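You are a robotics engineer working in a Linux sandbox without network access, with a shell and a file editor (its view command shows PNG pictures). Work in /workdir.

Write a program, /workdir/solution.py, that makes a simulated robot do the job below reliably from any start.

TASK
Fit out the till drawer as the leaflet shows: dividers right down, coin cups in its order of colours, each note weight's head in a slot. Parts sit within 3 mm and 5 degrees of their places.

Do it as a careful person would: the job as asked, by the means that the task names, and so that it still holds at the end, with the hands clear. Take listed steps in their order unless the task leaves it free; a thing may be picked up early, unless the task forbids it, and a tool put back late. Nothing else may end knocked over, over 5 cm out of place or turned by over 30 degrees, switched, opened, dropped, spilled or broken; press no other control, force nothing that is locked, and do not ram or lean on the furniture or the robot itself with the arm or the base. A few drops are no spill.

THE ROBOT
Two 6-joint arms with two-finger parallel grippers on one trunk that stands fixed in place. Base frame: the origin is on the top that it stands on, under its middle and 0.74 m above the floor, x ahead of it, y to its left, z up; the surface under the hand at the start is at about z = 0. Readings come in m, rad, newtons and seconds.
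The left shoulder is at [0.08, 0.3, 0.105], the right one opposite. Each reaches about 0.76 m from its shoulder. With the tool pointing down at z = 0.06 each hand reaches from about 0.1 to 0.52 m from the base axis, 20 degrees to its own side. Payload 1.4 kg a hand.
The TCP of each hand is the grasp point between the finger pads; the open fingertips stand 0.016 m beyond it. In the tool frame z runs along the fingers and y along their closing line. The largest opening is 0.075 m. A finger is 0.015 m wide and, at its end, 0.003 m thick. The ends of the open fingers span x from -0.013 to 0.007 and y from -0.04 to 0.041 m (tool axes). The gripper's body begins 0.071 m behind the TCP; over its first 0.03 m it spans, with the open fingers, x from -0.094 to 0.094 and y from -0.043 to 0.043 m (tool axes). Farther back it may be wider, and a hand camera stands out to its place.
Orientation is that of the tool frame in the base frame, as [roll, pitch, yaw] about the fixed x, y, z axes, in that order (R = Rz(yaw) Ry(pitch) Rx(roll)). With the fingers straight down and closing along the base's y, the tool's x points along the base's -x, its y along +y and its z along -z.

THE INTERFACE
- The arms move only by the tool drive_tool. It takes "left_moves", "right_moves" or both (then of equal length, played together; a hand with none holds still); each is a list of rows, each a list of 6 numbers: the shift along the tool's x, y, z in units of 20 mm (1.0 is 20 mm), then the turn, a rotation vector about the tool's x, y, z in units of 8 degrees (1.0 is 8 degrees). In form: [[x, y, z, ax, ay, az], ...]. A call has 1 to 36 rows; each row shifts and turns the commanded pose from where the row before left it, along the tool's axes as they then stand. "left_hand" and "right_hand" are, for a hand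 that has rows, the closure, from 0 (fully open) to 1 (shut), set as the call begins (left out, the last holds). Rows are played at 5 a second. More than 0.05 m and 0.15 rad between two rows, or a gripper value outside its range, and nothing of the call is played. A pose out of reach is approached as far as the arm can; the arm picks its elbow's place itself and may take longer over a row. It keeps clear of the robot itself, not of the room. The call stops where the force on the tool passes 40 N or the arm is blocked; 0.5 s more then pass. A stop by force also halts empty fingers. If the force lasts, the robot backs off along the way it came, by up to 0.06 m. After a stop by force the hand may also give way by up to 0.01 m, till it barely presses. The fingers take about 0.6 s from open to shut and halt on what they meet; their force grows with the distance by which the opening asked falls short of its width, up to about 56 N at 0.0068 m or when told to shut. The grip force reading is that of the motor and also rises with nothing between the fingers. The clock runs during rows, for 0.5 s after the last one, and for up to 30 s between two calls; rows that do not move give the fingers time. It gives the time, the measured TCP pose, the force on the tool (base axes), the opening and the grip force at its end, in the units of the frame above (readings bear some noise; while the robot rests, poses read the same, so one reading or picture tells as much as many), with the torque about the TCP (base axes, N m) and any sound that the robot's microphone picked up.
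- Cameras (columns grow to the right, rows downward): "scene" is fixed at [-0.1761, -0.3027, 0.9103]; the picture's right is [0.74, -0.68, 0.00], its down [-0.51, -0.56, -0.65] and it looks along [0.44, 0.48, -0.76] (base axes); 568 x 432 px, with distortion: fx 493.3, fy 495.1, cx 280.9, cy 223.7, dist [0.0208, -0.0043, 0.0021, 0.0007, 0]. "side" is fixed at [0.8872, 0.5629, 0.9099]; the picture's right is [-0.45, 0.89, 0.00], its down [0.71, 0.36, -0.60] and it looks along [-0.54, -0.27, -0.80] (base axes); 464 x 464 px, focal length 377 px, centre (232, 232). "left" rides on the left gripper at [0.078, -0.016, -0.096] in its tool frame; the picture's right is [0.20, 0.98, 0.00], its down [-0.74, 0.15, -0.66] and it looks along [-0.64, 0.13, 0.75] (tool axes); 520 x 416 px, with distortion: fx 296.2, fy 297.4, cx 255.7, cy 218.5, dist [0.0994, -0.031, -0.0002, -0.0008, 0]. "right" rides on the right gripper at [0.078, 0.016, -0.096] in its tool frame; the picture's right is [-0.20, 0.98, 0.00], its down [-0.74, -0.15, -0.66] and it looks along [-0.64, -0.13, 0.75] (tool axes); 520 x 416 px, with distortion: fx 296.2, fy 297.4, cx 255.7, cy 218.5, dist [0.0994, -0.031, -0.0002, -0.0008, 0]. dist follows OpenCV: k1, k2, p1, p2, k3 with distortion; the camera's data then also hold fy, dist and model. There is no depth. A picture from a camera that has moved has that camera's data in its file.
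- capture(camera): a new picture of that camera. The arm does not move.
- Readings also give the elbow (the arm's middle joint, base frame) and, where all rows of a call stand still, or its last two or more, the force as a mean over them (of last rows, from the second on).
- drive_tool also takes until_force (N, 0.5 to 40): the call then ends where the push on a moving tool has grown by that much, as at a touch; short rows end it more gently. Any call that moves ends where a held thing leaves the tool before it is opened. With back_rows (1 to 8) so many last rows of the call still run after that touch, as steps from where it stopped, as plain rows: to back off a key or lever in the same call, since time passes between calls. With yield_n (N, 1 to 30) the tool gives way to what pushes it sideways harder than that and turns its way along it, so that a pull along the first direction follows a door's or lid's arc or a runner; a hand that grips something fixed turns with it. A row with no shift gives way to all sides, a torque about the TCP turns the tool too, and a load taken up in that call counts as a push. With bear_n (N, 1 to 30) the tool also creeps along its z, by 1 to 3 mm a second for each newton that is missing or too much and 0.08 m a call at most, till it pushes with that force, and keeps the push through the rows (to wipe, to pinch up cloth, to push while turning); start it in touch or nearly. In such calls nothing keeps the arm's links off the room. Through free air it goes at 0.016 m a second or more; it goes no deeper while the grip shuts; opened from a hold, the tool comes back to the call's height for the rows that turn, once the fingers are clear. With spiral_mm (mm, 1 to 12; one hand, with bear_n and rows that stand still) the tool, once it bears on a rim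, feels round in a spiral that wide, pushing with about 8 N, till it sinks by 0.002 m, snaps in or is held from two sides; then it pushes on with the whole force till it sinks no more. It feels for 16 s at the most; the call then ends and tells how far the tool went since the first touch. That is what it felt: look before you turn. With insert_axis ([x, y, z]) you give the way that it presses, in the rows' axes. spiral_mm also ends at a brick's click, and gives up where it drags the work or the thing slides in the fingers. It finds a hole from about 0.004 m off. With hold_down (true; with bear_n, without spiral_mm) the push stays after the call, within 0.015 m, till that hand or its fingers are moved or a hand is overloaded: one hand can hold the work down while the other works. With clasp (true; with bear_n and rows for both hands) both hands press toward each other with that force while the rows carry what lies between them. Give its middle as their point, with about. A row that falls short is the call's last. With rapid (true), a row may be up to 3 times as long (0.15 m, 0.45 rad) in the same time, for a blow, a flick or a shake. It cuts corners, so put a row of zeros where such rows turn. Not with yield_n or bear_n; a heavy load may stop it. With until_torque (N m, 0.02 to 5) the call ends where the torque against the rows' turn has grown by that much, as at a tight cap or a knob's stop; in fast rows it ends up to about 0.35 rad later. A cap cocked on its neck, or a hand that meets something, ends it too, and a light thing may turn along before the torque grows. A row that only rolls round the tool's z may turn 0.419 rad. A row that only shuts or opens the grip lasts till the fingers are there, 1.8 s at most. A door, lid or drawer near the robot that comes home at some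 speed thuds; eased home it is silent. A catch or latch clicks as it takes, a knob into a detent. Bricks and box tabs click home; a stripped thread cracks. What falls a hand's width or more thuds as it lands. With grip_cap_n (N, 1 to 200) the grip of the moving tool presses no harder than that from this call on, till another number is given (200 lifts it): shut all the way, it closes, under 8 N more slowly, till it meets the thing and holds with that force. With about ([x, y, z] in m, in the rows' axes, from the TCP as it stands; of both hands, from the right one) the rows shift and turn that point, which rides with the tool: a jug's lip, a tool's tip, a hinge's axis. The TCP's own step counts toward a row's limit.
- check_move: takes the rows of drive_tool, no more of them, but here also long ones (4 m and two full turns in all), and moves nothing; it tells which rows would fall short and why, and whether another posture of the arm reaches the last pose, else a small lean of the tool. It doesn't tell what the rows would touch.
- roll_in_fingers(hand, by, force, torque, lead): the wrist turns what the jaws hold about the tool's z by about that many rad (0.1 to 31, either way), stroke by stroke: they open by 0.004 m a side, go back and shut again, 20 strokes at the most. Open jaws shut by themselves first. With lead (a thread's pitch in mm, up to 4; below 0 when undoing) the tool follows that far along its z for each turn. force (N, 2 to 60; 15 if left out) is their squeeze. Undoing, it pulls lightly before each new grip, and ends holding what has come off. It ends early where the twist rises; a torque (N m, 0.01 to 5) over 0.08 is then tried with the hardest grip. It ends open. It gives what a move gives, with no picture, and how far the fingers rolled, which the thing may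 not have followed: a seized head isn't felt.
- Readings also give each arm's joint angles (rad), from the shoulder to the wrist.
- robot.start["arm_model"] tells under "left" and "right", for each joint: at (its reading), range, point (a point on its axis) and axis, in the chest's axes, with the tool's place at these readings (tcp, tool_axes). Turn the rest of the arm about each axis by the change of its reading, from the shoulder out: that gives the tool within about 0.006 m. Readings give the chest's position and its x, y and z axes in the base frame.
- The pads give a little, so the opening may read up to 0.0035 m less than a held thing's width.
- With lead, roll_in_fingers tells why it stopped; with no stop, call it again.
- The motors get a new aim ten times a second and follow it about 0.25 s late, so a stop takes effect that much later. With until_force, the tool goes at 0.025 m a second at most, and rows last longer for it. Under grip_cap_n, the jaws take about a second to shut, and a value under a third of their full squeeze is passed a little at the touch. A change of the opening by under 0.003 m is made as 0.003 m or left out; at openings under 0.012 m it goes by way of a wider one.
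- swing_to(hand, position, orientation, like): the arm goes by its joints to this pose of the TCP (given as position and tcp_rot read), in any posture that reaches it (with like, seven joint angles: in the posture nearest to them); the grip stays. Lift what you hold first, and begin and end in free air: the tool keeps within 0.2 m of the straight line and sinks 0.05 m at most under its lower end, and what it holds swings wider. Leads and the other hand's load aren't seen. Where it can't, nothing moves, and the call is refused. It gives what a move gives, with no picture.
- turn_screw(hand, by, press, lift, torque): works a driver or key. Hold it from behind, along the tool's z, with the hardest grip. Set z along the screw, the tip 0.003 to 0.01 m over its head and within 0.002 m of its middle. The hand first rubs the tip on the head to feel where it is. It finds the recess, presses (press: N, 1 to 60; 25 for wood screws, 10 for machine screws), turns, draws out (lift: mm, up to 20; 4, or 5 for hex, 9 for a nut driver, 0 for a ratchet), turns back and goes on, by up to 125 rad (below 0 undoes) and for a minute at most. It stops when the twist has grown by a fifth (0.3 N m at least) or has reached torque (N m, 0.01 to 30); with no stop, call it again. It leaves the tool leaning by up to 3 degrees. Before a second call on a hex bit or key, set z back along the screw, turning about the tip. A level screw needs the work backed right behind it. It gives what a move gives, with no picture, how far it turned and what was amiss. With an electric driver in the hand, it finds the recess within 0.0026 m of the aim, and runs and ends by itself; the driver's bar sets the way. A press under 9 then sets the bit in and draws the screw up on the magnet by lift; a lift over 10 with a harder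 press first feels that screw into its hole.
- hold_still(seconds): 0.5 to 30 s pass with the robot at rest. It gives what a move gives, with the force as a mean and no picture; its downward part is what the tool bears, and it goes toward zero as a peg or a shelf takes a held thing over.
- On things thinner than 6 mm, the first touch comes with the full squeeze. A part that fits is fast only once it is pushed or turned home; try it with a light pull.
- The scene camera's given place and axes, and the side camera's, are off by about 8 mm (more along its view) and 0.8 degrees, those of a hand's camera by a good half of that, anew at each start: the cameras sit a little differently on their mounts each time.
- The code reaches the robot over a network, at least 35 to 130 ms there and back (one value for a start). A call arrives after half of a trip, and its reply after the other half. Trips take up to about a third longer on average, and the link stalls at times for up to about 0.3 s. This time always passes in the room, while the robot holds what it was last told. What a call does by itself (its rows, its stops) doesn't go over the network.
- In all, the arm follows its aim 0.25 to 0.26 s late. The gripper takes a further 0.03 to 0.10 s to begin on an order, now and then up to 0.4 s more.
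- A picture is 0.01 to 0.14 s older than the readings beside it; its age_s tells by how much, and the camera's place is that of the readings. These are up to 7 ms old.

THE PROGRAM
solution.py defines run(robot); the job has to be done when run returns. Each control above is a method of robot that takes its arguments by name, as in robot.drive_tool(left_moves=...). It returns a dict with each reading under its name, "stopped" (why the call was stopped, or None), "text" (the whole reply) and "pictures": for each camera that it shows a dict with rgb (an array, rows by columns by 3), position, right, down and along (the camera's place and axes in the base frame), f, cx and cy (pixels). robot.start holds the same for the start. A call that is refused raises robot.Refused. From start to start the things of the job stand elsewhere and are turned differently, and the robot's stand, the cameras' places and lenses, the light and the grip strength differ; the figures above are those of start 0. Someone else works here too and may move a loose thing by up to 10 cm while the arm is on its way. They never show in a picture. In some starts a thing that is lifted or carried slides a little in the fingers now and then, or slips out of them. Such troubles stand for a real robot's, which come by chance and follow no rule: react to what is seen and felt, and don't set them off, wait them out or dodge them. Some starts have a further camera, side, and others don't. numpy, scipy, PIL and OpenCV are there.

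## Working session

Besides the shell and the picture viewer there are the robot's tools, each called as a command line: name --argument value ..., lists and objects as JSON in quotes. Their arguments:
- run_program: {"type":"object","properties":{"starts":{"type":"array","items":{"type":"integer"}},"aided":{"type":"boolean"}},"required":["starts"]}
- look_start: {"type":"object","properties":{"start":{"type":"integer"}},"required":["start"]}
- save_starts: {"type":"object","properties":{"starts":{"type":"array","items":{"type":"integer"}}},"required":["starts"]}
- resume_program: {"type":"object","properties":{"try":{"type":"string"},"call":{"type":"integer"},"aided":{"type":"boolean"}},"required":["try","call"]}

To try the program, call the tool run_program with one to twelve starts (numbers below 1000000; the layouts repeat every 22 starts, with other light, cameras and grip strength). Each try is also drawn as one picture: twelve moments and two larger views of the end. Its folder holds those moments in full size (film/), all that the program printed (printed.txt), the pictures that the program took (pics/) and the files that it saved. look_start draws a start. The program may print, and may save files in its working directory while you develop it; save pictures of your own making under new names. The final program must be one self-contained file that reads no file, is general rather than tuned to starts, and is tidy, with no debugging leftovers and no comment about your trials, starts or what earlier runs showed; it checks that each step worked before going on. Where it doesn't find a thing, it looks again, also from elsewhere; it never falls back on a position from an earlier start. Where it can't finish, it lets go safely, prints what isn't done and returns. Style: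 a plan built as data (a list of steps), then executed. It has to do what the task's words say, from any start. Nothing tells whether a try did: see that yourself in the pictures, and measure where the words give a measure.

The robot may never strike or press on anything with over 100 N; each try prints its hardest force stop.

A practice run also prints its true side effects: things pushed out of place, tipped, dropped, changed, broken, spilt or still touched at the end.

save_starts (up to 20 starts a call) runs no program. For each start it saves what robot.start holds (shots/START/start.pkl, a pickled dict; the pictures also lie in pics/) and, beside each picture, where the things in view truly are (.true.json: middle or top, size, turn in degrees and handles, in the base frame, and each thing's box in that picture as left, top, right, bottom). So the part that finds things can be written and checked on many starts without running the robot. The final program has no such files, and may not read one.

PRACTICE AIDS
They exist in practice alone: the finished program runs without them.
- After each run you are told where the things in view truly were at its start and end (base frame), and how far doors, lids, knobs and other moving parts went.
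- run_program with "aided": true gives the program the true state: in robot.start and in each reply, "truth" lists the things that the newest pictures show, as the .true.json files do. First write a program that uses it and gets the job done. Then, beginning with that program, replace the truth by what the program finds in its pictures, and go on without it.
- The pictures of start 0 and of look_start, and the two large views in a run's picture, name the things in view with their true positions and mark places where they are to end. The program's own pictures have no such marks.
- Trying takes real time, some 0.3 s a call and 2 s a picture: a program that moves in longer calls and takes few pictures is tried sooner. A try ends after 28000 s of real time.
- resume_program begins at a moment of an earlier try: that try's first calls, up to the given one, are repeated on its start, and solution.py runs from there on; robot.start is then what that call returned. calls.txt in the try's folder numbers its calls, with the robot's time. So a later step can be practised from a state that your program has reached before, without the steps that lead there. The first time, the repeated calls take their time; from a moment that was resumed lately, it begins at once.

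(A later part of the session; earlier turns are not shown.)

View /workdir/dev/sheet0.png

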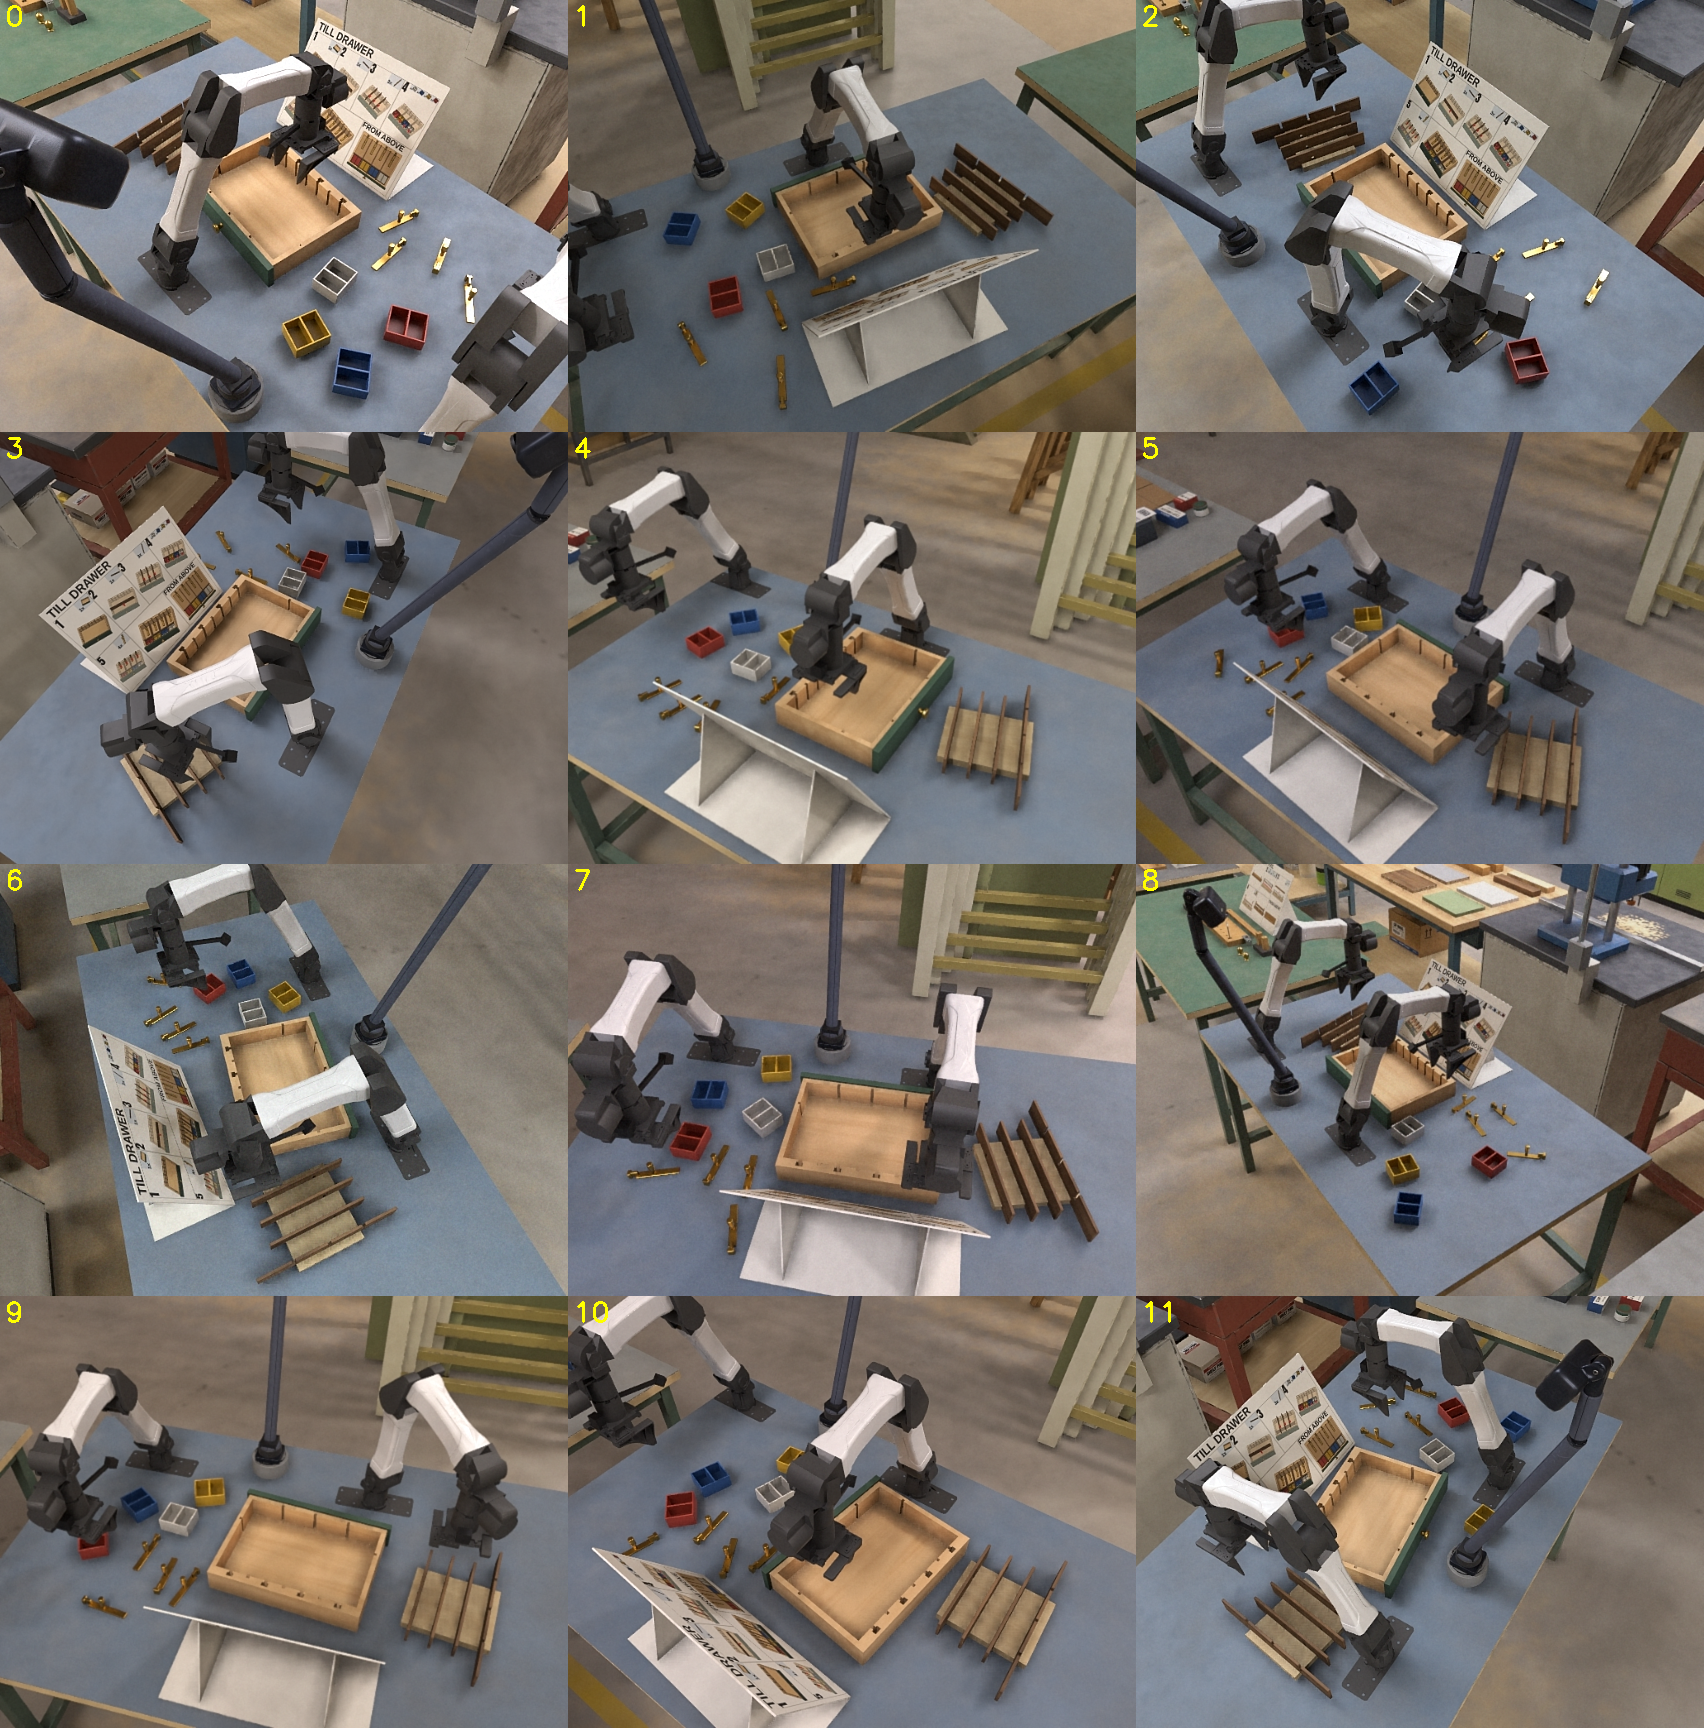

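View /workdir/dev/sheet12.png

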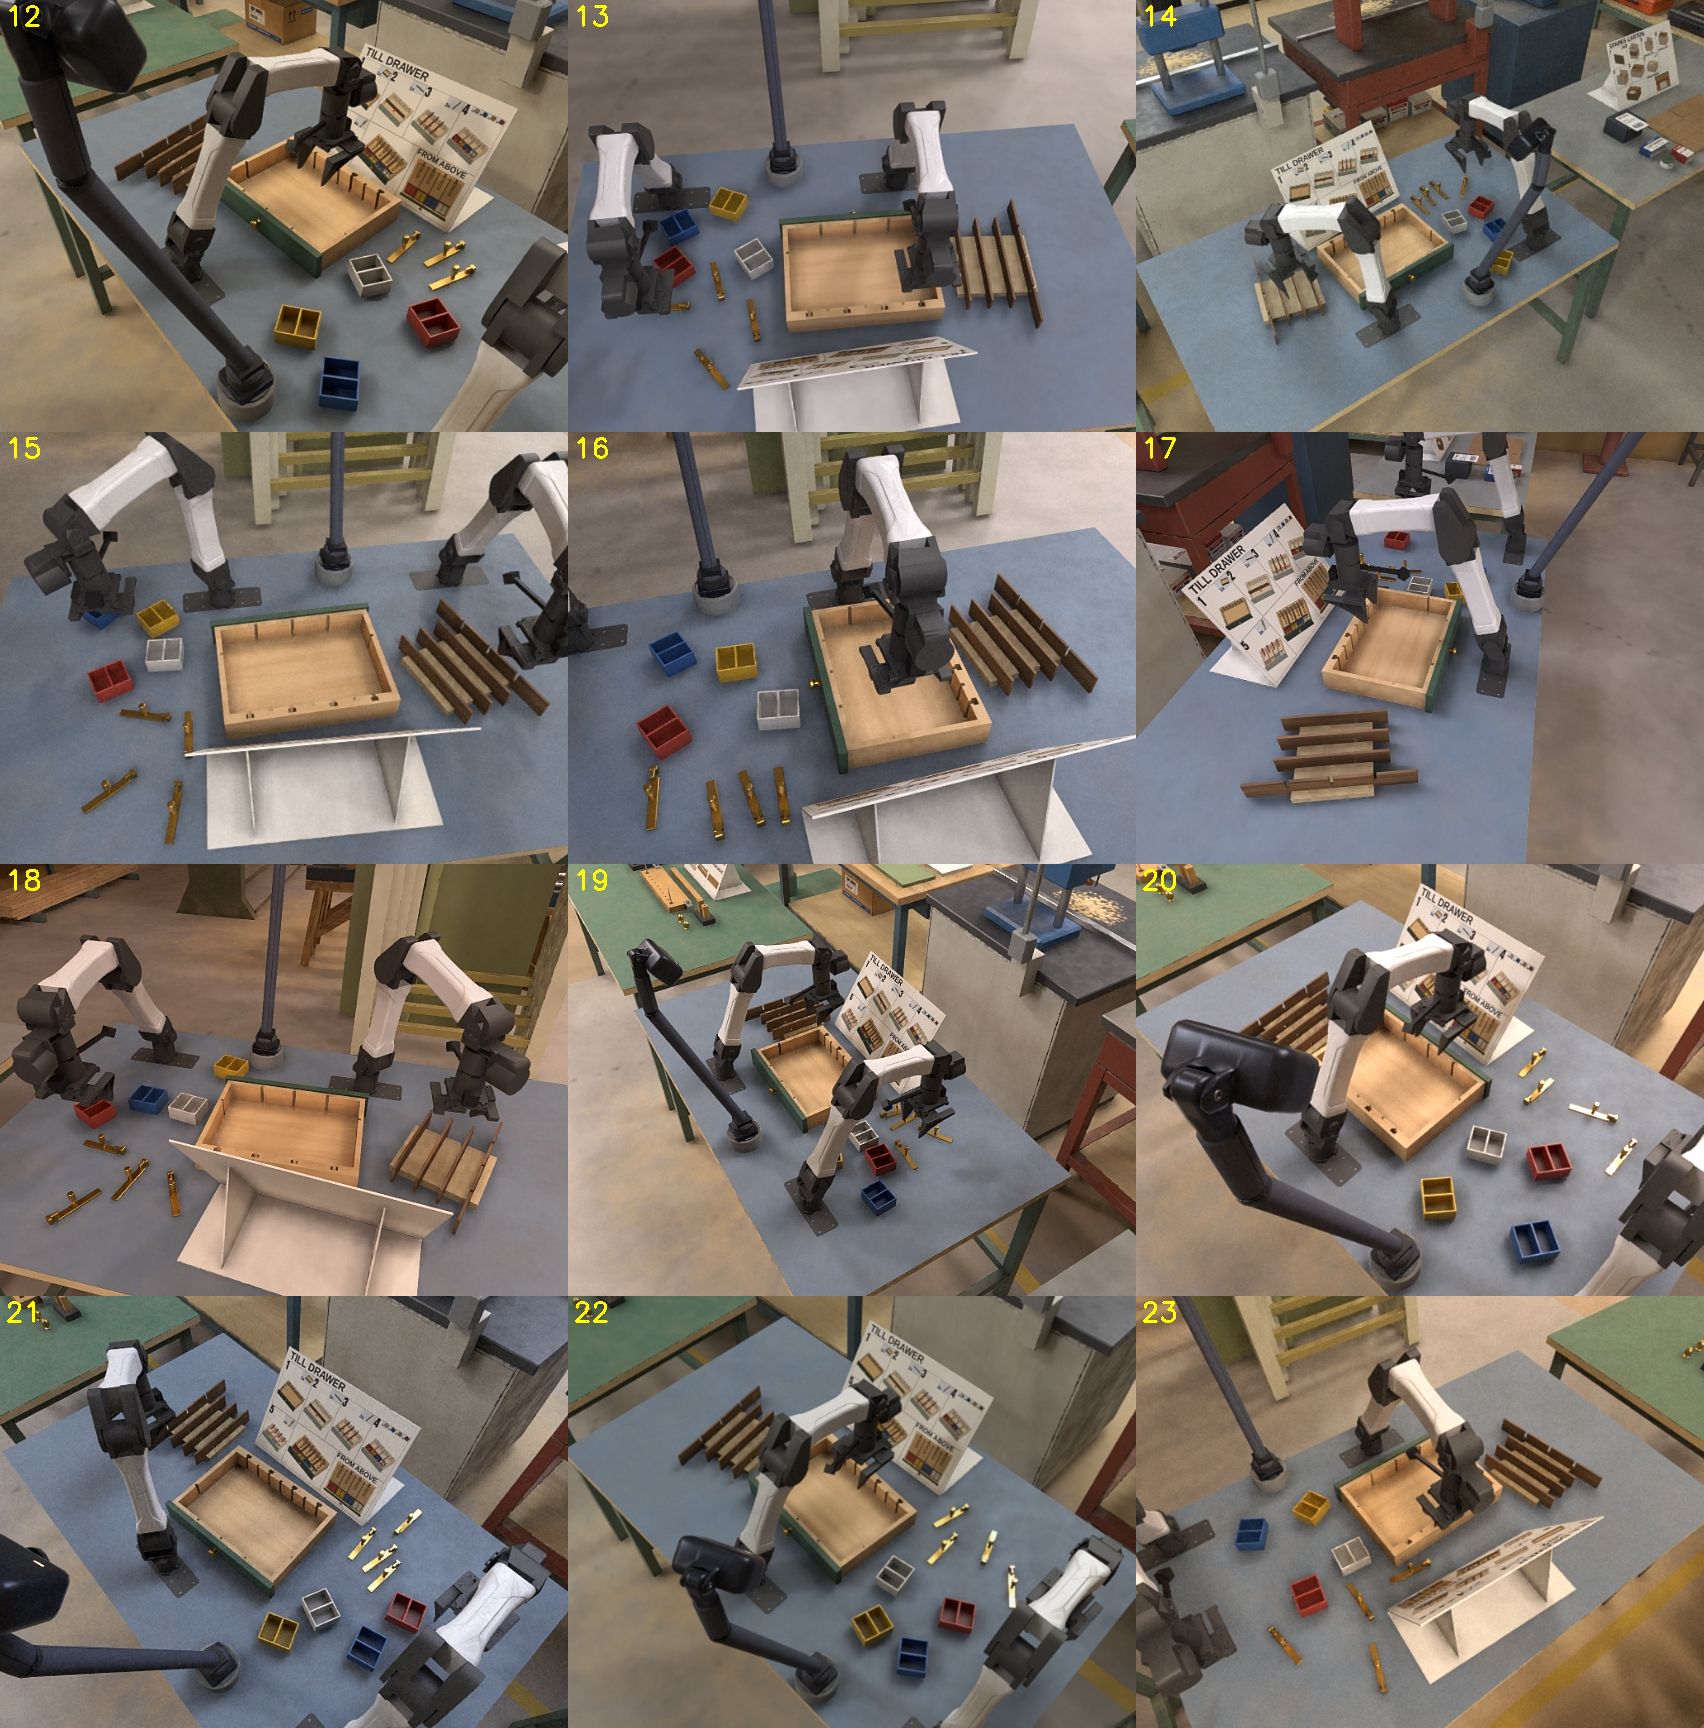

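```bash
cd /workdir; cat > dev/kin.py <<'E'
import numpy as np, cv2, time, pickle
from scipy.spatial.transform import Rotation as Rot
np.set_printoptions(precision=4, suppress=True, linewidth=160)
def rotv(v): return cv2.Rodrigues(np.asarray(v,float))[0]
def logr(R): return Rot.from_matrix(R).as_rotvec()
def pose(R=None,p=(0,0,0)):
    T=np.eye(4); T[:3,3]=p
    if R is not None: T[:3,:3]=R
    return T
def inv(T): return pose(T[:3,:3].T,-T[:3,:3].T@T[:3,3])
def Rz(a): return rotv([0,0,a])
def Ry(a): return rotv([0,a,0])
def Rx(a): return rotv([a,0,0])
DOWN=np.diag([-1.,1,-1])
J6=[0,1,3,4,5,6]
def read_pose(r,h): return pose(Rot.from_euler('xyz',r[h+'_tcp_rot']).as_matrix(), r[h+'_position'])
class Kin:
    def __init__(s,start,h):
        m=start['arm_model'][h]
        C=pose(np.array(start['chest axes']).T,start['chest position'])
        s.q0=np.array(m['at'])[J6]; s.lim=np.array(m['range'])[J6]
        s.pt=np.array(m['point'])[J6]+C[:3,3]; ax=np.array(m['axis'])[J6]; s.ax=ax/np.linalg.norm(ax,axis=1)[:,None]
        s.T0=pose(Rot.from_matrix(np.array(m['tool_axes']).T).as_matrix(),np.array(m['tcp'])+C[:3,3])
    def chain(s,q):
        T=np.eye(4); P=[];A=[]
        for i in range(6):
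            P.append(T[:3,:3]@s.pt[i]+T[:3,3]); A.append(T[:3,:3]@s.ax[i])
            R=rotv(s.ax[i]*(q[i]-s.q0[i])); T=T@pose(R,s.pt[i]-R@s.pt[i])
        return T@s.T0,np.array(P),np.array(A)
    def fk(s,q): return s.chain(q)[0]
    def ik(s,T,q=None):
        if q is None:
            q=s.q0.copy(); d=T[:3,3]-s.pt[0]; q[0]=np.arctan2(d[1],d[0])*s.ax[0][2]
        q=np.array(q,float)
        for it in range(100):
            F,P,A=s.chain(q)
            e=np.r_[T[:3,3]-F[:3,3],0.2*logr(T[:3,:3]@F[:3,:3].T)]
            if np.abs(e).max()<1e-5: break
            J=np.vstack([np.cross(A,F[:3,3]-P).T,0.2*A.T])
            dq=np.linalg.solve(J.T@J+1e-4*np.eye(6),J.T@e); dq*=min(1,0.3/np.abs(dq).max())
            q=np.clip(q+dq,s.lim[:,0],s.lim[:,1])
        return q,np.abs(e).max()
E
cat > dev/exp1.py <<'E'
def run(robot):
    st=robot.start; K={h:Kin(st,h) for h in('left','right')}
    log=[]
    def rep(tag,r,h,T=None):
        M=read_pose(r,h); q=np.array(r[h+'_joint angles'])[J6]
        F=K[h].fk(q)
        print(tag,'t',r['time'],'pics',list(r.get('pictures',{})),'stop',r['stopped'],'pos',M[:3,3],'q',q,'fk-err',1000*(F[:3,3]-M[:3,3]),np.degrees(logr(F[:3,:3]@M[:3,:3].T)),'F',r[h+'_ft_force'])
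        if T is not None: print('    off cmd mm',1000*(M[:3,3]-T[:3,3]),'deg',np.degrees(logr(M[:3,:3]@T[:3,:3].T)))
    def swing(h,T):
        q,e=K[h].ik(T); print('ik',q,e)
        t=time.time()
        try: r=robot.swing_to(hand=h,position=T[:3,3].tolist(),orientation=Rot.from_matrix(T[:3,:3]).as_euler('xyz').tolist())
        except robot.Refused as e:
            print('refused',e); return
        print('real',time.time()-t); print(r['text'][:300])
        rep('swing',r,h,T); return r
    def cap(c):
        t=time.time(); r=robot.capture(camera=c); print('cap real',time.time()-t); log.append(r); return r
    print([a for a in dir(robot) if not a.startswith('_')])
    t=time.time(); r=robot.drive_tool(left_moves=[[0,0,-1,0,0,0]]*4); print(time.time()-t, r['text']); rep('up',r,'left')
    for i in range(3):
        r=robot.drive_tool(left_moves=[[0,0,0,0,0,0]]*2,left_hand=1.0); rep('still',r,'left')
    for p,tilt,yaw in [((0.45,0.34,0.22),55,0),((0.50,0.44,0.22),55,0),((0.50,0.24,0.22),55,0),((0.52,0.24,0.14),55,0),((0.52,0.44,0.14),55,0),((0.52,0.34,0.14),55,0),((0.36,0.31,0.22),0,0),((0.42,0.31,0.11),0,0),((0.33,0.58,0.14),0,70),((0.33,0.04,0.12),10,-45),((0.45,0.04,0.10),25,-35)]:
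        T=pose(Rz(np.radians(yaw))@Ry(-np.radians(tilt))@DOWN,p)
        swing('left',T); r=cap('left')
    print(r['text']); print(r.get('truth'))
    pickle.dump((st,log),open('log.pkl','wb'))
E
cat dev/kin.py dev/exp1.py > solution.py
```

```text
(no output)
```

run_program --starts '[0]' --aided true

```text
start 0: the program ran to its end; ended at 17 s after 26 calls; force stops 0; side effects: none; picture: runs/004_start0/film.png
truly, at the start (base frame, m): till drawer middle [0.343, 0.311, 0.033], turned -95.0 degrees; long divider middle [0.321, 0.736, 0.029], turned 9.0 degrees; short divider middle [0.329, 0.687, 0.029], turned 9.0 degrees; short divider middle [0.336, 0.637, 0.029], turned 9.0 degrees; short divider middle [0.344, 0.588, 0.029], turned 9.0 degrees; coin cup middle [0.337, -0.126, 0.019], turned 120.0 degrees; coin cup middle [0.177, -0.001, 0.019], turned -17.0 degrees; coin cup middle [0.186, -0.118, 0.019], turned -144.0 degrees; coin cup middle [0.311, 0.048, 0.019], turned 8.0 degrees; note weight middle [0.556, 0.067, 0.021], turned -103.0 degrees; note weight middle [0.462, 0.019, 0.021], turned -89.0 degrees; note weight middle [0.551, -0.062, 0.021], turned 110.0 degrees; note weight middle [0.498, -0.171, 0.021], turned -53.0 degrees; till drawer leaflet middle [0.685, 0.342, 0.133], turned -90.0 degrees; divider rack middle [0.332, 0.662, 0.009], turned -81.0 degrees
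truly, at the end (base frame, m): till drawer middle [0.343, 0.311, 0.033], turned -95.0 degrees; long divider middle [0.321, 0.736, 0.029], turned 9.0 degrees; short divider middle [0.329, 0.687, 0.029], turned 9.0 degrees; short divider middle [0.336, 0.637, 0.029], turned 9.0 degrees; short divider middle [0.344, 0.588, 0.029], turned 9.0 degrees; coin cup middle [0.337, -0.126, 0.019], turned 120.0 degrees; coin cup middle [0.177, -0.001, 0.019], turned -17.0 degrees; coin cup middle [0.186, -0.118, 0.019], turned -144.0 degrees; coin cup middle [0.311, 0.048, 0.019], turned 8.0 degrees; note weight middle [0.556, 0.067, 0.021], turned -103.0 degrees; note weight middle [0.462, 0.019, 0.021], turned -89.0 degrees; note weight middle [0.551, -0.062, 0.021], turned 110.0 degrees; note weight middle [0.498, -0.171, 0.021], turned -53.0 degrees; till drawer leaflet middle [0.685, 0.342, 0.133], turned -90.0 degrees
 0.372, 2.534]
left_ft_force: [-4.0, 3.3, -3.0]
left_ft_torque: [-0.06, 0.16, 0.02]
left_opening: 0.0
left_gripper_force: 42.6
left_joint angles: [0.588, 0.52, 0.0, 1.281, 0.969, 1.564, -0.017]
left_elbow: [0.1858, 0.216, 0.3342]
swing t 16.6 pics [] stop None pos [0.4342 0.0504 0.0965] q [ 0.588  0.52   1.281  0.969  1.564 -0.017] fk-err [-0.2493  0.0074  0.1152] [-0.0672  0.0814  0.0375] F [-4.0, 3.3, -3.0]
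    off cmd mm [-15.8  10.4  -3.5] deg [2.1781 2.9748 0.2233]
cap real 0.5565962791442871
taken
[{'name': 'till drawer', 'centre': [0.343, 0.311, 0.033], 'size': [0.37, 0.294, 0.066], 'yaw': -95.0, 'tilt': 0, 'foot_top_z': [0.0, 0.066]}, {'name': 'long divider', 'centre': [0.321, 0.736, 0.029], 'size': [0.338, 0.006, 0.046], 'yaw': 9.0, 'tilt': 0, 'foot_top_z': [0.006, 0.052]}, {'name': 'short divider', 'centre': [0.329, 0.687, 0.029], 'size': [0.232, 0.006, 0.046], 'yaw': 9.0, 'tilt': 0, 'foot_top_z': [0.006, 0.052]}, {'name': 'short divider', 'centre': [0.336, 0.637, 0.029], 'size': [0.232, 0.006, 0.046], 'yaw': 9.0, 'tilt': 0, 'foot_top_z': [0.006, 0.052]}, {'name': 'short divider', 'centre': [0.344, 0.588, 0.029], 'size': [0.232, 0.006, 0.046], 'yaw': 9.0, 'tilt': 0, 'foot_top_z': [0.006, 0.052]}, {'name': 'coin cup', 'centre': [0.337, -0.126, 0.019], 'size': [0.076, 0.064, 0.038], 'yaw': 120.0, 'tilt': 0, 'foot_top_z': [0.0, 0.038]}, {'name': 'coin cup', 'centre': [0.177, -0.001, 0.019], 'size': [0.076, 0.064, 0.038], 'yaw': -17.0, 'tilt': 0, 'foot_top_z': [0.0, 0.038]}, {'name': 'coin cup', 'centre': [0.186, -0.118, 0.019], 'size': [0.076, 0.064, 0.038], 'yaw': -144.0, 'tilt': 0, 'foot_top_z': [0.0, 0.038]}, {'name': 'coin cup', 'centre': [0.311, 0.048, 0.019], 'size': [0.076, 0.064, 0.038], 'yaw': 8.0, 'tilt': 0, 'foot_top_z': [0.0, 0.038]}, {'name': 'note weight', 'centre': [0.556, 0.067, 0.021], 'size': [0.016, 0.11, 0.042], 'yaw': -103.0, 'tilt': 0, 'foot_top_z': [0.0, 0.042]}, {'name': 'note weight', 'centre': [0.462, 0.019, 0.021], 'size': [0.016, 0.11, 0.042], 'yaw': -89.0, 'tilt': 0, 'foot_top_z': [0.0, 0.042]}, {'name': 'note weight', 'centre': [0.551, -0.062, 0.021], 'size': [0.016, 0.11, 0.042], 'yaw': 110.0, 'tilt': 0, 'foot_top_z': [0.0, 0.042]}, {'name':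 'note weight', 'centre': [0.498, -0.171, 0.021], 'size': [0.016, 0.11, 0.042], 'yaw': -53.0, 'tilt': 0, 'foot_top_z': [0.0, 0.042]}, {'name': 'till drawer leaflet', 'centre': [0.685, 0.342, 0.133], 'size': [0.42, 0.193, 0.265], 'yaw': -90.0, 'tilt': 0, 'foot_top_z': [0.0, 0.265]}]
```

```bash
cd /workdir; ls runs/004_start0 runs/004_start0/pics; head -c 5000 runs/004_start0/printed.txt; grep -A1 "^swing" runs/004_start0/printed.txt | cut -c1-220; cat runs/004_start0/calls.txt | head -8
```

```text
runs/004_start0:
calls.txt
film
film.png
log.pkl
pics
printed.txt
solution.py

runs/004_start0/pics:
000_left.json
000_left.png
000_right.json
000_right.png
000_scene.json
000_scene.png
000_side.json
000_side.png
007_left.json
007_left.png
009_left.json
009_left.png
011_left.json
011_left.png
013_left.json
013_left.png
015_left.json
015_left.png
018_left.json
018_left.png
020_left.json
020_left.png
022_left.json
022_left.png
024_left.json
024_left.png
026_left.json
026_left.png
028_left.json
028_left.png
['Refused', 'start']
0.5040123462677002 time: 1.2
left_position: [0.3956, 0.2939, 0.1543]
left_tcp_rot: [-3.129, 0.009, -3.14]
left_ft_force: [-5.3, 0.0, -3.7]
left_ft_torque: [0.02, -0.02, 0.0]
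left_opening: 0.0749
left_gripper_force: 0.0
left_joint angles: [0.01, 0.433, 0.0, 1.178, 1.522, 1.559, 0.012]
left_elbow: [0.1911, 0.2989, 0.3451]
left hand out of reach, approached as far as the arm can: row 2 (row 2: joint 4 at its end (1 is at the shoulder); short by 0.006 m and 0.0 rad)
right_position: [0.3973, -0.2934, 0.1249]
right_tcp_rot: [3.128, -0.014, 3.138]
right_ft_force: [-0.9, 0.1, -0.2]
right_ft_torque: [-0.02, 0.02, 0.0]
right_opening: 0.0749
right_gripper_force: 0.0
right_joint angles: [0.01, 0.442, 0.0, 1.286, 1.426, 1.557, 0.014]
right_elbow: [0.1928, -0.298, 0.3438]
left joints allow a turn about the tool's z of: [2.094, -2.094]
chest position: [-0.0, 0.0002, 0.1049]
chest axes: [[1.0, 0.0, 0.0], [0.0, 1.0, 0.0], [0.0, 0.0, 1.0]]
up t 1.2 pics [] stop None pos [0.3956 0.2939 0.1543] q [0.01  0.433 1.178 1.522 1.559 0.012] fk-err [ 0.4148  0.4316 -0.343 ] [0.0335 0.0403 0.0232] F [-5.3, 0.0, -3.7]
still t 2.8 pics [] stop None pos [0.3957 0.2942 0.1544] q [0.01  0.433 1.178 1.522 1.559 0.012] fk-err [ 0.3148  0.1316 -0.443 ] [0.0335 0.0403 0.0232] F [-3.8, 0.8, -1.5]
still t 3.9 pics [] stop None pos [0.3957 0.2942 0.1544] q [0.01  0.433 1.178 1.522 1.559 0.012] fk-err [ 0.3148  0.1316 -0.443 ] [0.0335 0.0403 0.0232] F [-4.4, -0.4, -1.2]
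still t 4.9 pics [] stop None pos [0.3957 0.2942 0.1544] q [0.01  0.433 1.178 1.522 1.559 0.012] fk-err [ 0.3148  0.1316 -0.443 ] [0.0335 0.0403 0.0232] F [-3.9, 0.2, -1.6]
ik [-0.1417 -0.1871  1.8795  0.4938  1.455  -0.0817] 7.890342040850484e-08
real 0.5456130504608154
time: 6.2
left_position: [0.4397, 0.3384, 0.2129]
left_tcp_rot: [-3.124, 0.888, -3.112]
left_ft_force: [2.2, -0.9, 2.0]
left_ft_torque: [-0.03, 0.1, 0.05]
left_opening: 0.0
left_gripper_force: 42.4
left_joint angles: [-0.138, -0.175, 0.0, 1.852, 0.583, 1.47, -0.068]
left_elbow: [0.0341, 0.296, 0.364
swing t 6.2 pics [] stop None pos [0.4397 0.3384 0.2129] q [-0.138 -0.175  1.852  0.583  1.47  -0.068] fk-err [-0.2615  0.5761 -0.6865] [-0.0282  0.143   0.0528] F [2.2, -0.9, 2.0]
    off cmd mm [-10.3  -1.6  -7.1] deg [-0.6685  4.1118  0.8902]
cap real 1.0546393394470215
ik [-0.4019  0.1059  1.5907  0.5244  1.2448 -0.2391] 4.5948978503762155e-08
real 0.45732784271240234
time: 7.3
left_position: [0.4959, 0.4428, 0.2152]
left_tcp_rot: [3.14, 0.949, -3.096]
left_ft_force: [-2.5, -0.6, -3.1]
left_ft_torque: [-0.09, -0.04, 0.02]
left_opening: 0.0
left_gripper_force: 42.8
left_joint angles: [-0.398, 0.093, 0.0, 1.62, 0.511, 1.29, -0.211]
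left_elbow: [0.1009, 0.317, 0.367
swing t 7.3 pics [] stop None pos [0.4959 0.4428 0.2152] q [-0.398  0.093  1.62   0.511  1.29  -0.211] fk-err [-0.0388  0.2101 -0.5589] [0.0252 0.1095 0.0828] F [-2.5, -0.6, -3.1]
    off cmd mm [-4.1  2.8 -4.8] deg [0.0385 0.6274 2.6867]
cap real 0.464231014251709
ik [0.181  0.012  1.698  0.4793 1.719  0.1046] 7.419298775346306e-08
real 0.5529162883758545
time: 8.7
left_position: [0.5002, 0.2322, 0.2147]
left_tcp_rot: [-3.138, 0.932, 3.075]
left_ft_force: [3.3, -0.5, 2.5]
left_ft_torque: [0.0, 0.07, -0.04]
left_opening: 0.0
left_gripper_force: 42.7
left_joint angles: [0.178, 0.031, 0.0, 1.682, 0.497, 1.658, 0.068]
left_elbow: [0.0881, 0.295, 0.3689]

swing t 8.7 pics [] stop None pos [0.5002 0.2322 0.2147] q [0.178 0.031 1.682 0.497 1.658 0.068] fk-err [0.4247 0.3989 0.3855] [-0.0465 -0.1261  0.1061] F [3.3, -0.5, 2.5]
    off cmd mm [ 0.2 -7.8 -5.3] deg [-0.0671  1.6038 -3.9822]
cap real 0.4928116798400879
ik [0.1708 0.1033 1.9204 0.1648 1.7107 0.0986] 1.2347434930060075e-07
real 0.4474799633026123
time: 9.7
left_position: [0.5092, 0.2373, 0.1349]
left_tcp_rot: [3.124, 0.904, 3.114]
left_ft_force: [0.8, -1.4, 0.0]
left_ft_torque: [0.02, 0.03, -0.05]
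left_opening: 0.0
left_gripper_force: 42.8
left_joint angles: [0.18, 0.098, 0.0, 1.909, 0.237, 1.707, 0.094]
left_elbow: [0.1049, 0.292, 0.3679]
r
swing t 9.7 pics [] stop None pos [0.5092 0.2373 0.1349] q [0.18  0.098 1.909 0.237 1.707 0.094] fk-err [-0.1306 -0.0427  0.1447] [-0.0047 -0.0387 -0.08  ] F [0.8, -1.4, 0.0]
    off cmd mm [-10.8  -2.7  -5.1] deg [ 0.6452  3.1959 -0.7712]
cap real 0.4343850612640381
ik [-0.3811  0.1876  1.8162  0.2132  1.2614 -0.2259] 1.2859911612347276e-07
real 0.5706641674041748
time: 11.0
left_position: [0.5159, 0.4488, 0.141]
left_tcp_rot: [3.117, 0.963, -3.087]
left_ft_force: [-4.9, -1.8, -1.3]
left_ft_torque: [-0.06, -0.05, 0.04]
left_opening: 0.0
left_gripper_force: 42.7
left_joint angles: [-0.382, 0.169, 0.0, 1.84, 0.192, 1.328, -0.19]
left_elbow: [0.12, 0.324, 0.3652
swing t 11.0 pics [] stop None pos [0.5159 0.4488 0.141 ] q [-0.382  0.169  1.84   0.192  1.328 -0.19 ] fk-err [-0.3207 -0.0262 -0.2939] [-0.0504  0.0827  0.0147] F [-4.9, -1.8, -1.3]
    off cmd mm [-4.1  8.8  1. ] deg [ 0.8111 -0.1538  4.2833]
cap real 0.4572474956512451
ik [-0.1136  0.09swing t 6.2 pics [] stop None pos [0.4397 0.3384 0.2129] q [-0.138 -0.175  1.852  0.583  1.47  -0.068] fk-err [-0.2615  0.5761 -0.6865] [-0.0282  0.143   0.0528] F [2.2, -0.9, 2.0]
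    off cmd mm [-10.3  -1.6  -7.1] deg [-0.6685  4.1118  0.8902]
--
swing t 7.3 pics [] stop None pos [0.4959 0.4428 0.2152] q [-0.398  0.093  1.62   0.511  1.29  -0.211] fk-err [-0.0388  0.2101 -0.5589] [0.0252 0.1095 0.0828] F [-2.5, -0.6, -3.1]
    off cmd mm [-4.1  2.8 -4.8] deg [0.0385 0.6274 2.6867]
--
swing t 8.7 pics [] stop None pos [0.5002 0.2322 0.2147] q [0.178 0.031 1.682 0.497 1.658 0.068] fk-err [0.4247 0.3989 0.3855] [-0.0465 -0.1261  0.1061] F [3.3, -0.5, 2.5]
    off cmd mm [ 0.2 -7.8 -5.3] deg [-0.0671  1.6038 -3.9822]
--
swing t 9.7 pics [] stop None pos [0.5092 0.2373 0.1349] q [0.18  0.098 1.909 0.237 1.707 0.094] fk-err [-0.1306 -0.0427  0.1447] [-0.0047 -0.0387 -0.08  ] F [0.8, -1.4, 0.0]
    off cmd mm [-10.8  -2.7  -5.1] deg [ 0.6452  3.1959 -0.7712]
--
swing t 11.0 pics [] stop None pos [0.5159 0.4488 0.141 ] q [-0.382  0.169  1.84   0.192  1.328 -0.19 ] fk-err [-0.3207 -0.0262 -0.2939] [-0.0504  0.0827  0.0147] F [-4.9, -1.8, -1.3]
    off cmd mm [-4.1  8.8  1. ] deg [ 0.8111 -0.1538  4.2833]
--
swing t 12.1 pics [] stop None pos [0.5208 0.3334 0.132 ] q [-0.112  0.119  1.916  0.183  1.435 -0.094] fk-err [ 0.2209  0.0745 -0.2457] [-0.013  -0.0195  0.0628] F [4.3, 0.0, 1.8]
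    off cmd mm [ 0.8 -6.6 -8. ] deg [-0.3164  1.7228 -3.104 ]
--
swing t 13.8 pics [] stop None pos [0.4371 0.3098 0.1066] q [-0.03   0.504  1.253  1.295  1.552 -0.037] fk-err [-0.1365  0.1894 -0.2235] [ 0.0009  0.0528 -0.0319] F [-5.9, 0.6, -2.7]
    off cmd mm [17.1 -0.2 -3.4] deg [-0.91   -5.2109 -0.4181]
--
swing t 15.5 pics [] stop None pos [0.3281 0.0384 0.117 ] q [ 0.771  0.426  1.321  1.237  1.564 -0.016] fk-err [0.6111 0.092  0.1723] [-0.0941 -0.111  -0.0333] F [3.2, -4.0, 1.9]
    off cmd mm [-1.9 -1.6 -3. ] deg [ 0.6084  0.9745 -0.1116]
--
swing t 16.6 pics [] stop None pos [0.4342 0.0504 0.0965] q [ 0.588  0.52   1.281  0.969  1.564 -0.017] fk-err [-0.2493  0.0074  0.1152] [-0.0672  0.0814  0.0375] F [-4.0, 3.3, -3.0]
    off cmd mm [-15.8  10.4  -3.5] deg [2.1781 2.9748 0.2233]
1 1.2 s drive_tool
2 2.8 s drive_tool
3 3.9 s drive_tool
4 4.9 s drive_tool
5 6.2 s swing_to
6 6.3 s capture
7 7.3 s swing_to
8 7.4 s capture
```

View /workdir/runs/004_start0/film.png

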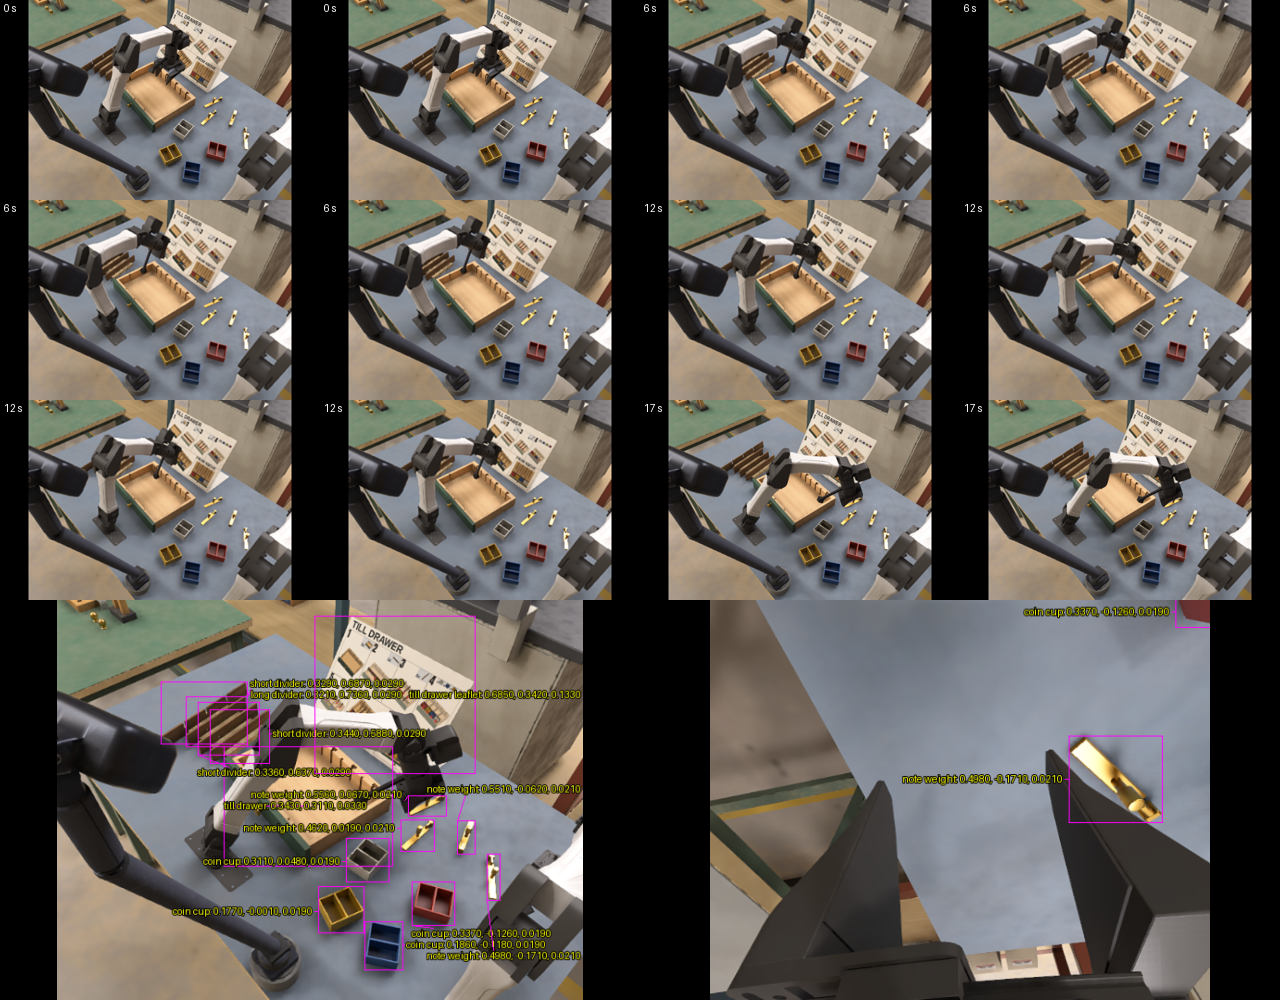

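```bash
cd /workdir; cat > dev/mont.py <<'E'
import sys, cv2, numpy as np
# usage: mont.py out cols scale rot files...
out,cols,sc,rot=sys.argv[1],int(sys.argv[2]),float(sys.argv[3]),int(sys.argv[4])
ims=[]
for f in sys.argv[5:]:
    im=cv2.imread(f)
    if rot: im=im[::-1,::-1].copy()
    im=cv2.resize(im,None,fx=sc,fy=sc,interpolation=cv2.INTER_CUBIC if sc>1 else cv2.INTER_AREA)
    if ims: im=cv2.resize(im,ims[0].shape[1::-1])
    cv2.putText(im,f.split('/')[-1][:-4],(3,14),0,0.5,(0,255,255),1); ims.append(im)
while len(ims)%cols: ims.append(np.zeros_like(ims[0]))
cv2.imwrite(out,np.vstack([np.hstack(ims[i:i+cols]) for i in range(0,len(ims),cols)]))
E
P=runs/004_start0/pics; python3 dev/mont.py dev/m.png 2 1.6 1 $P/009_left.png $P/011_left.png $P/015_left.png $P/013_left.png; python3 dev/mont.py dev/m2.png 3 1.1 1 $P/007_left.png $P/018_left.png $P/020_left.png $P/022_left.png $P/026_left.png $P/028_left.png; grep -i refused runs/004_start0/printed.txt
```

```text
['Refused', 'start']
refused it found no way there; nothing moved
refused it found no way there; nothing moved
```

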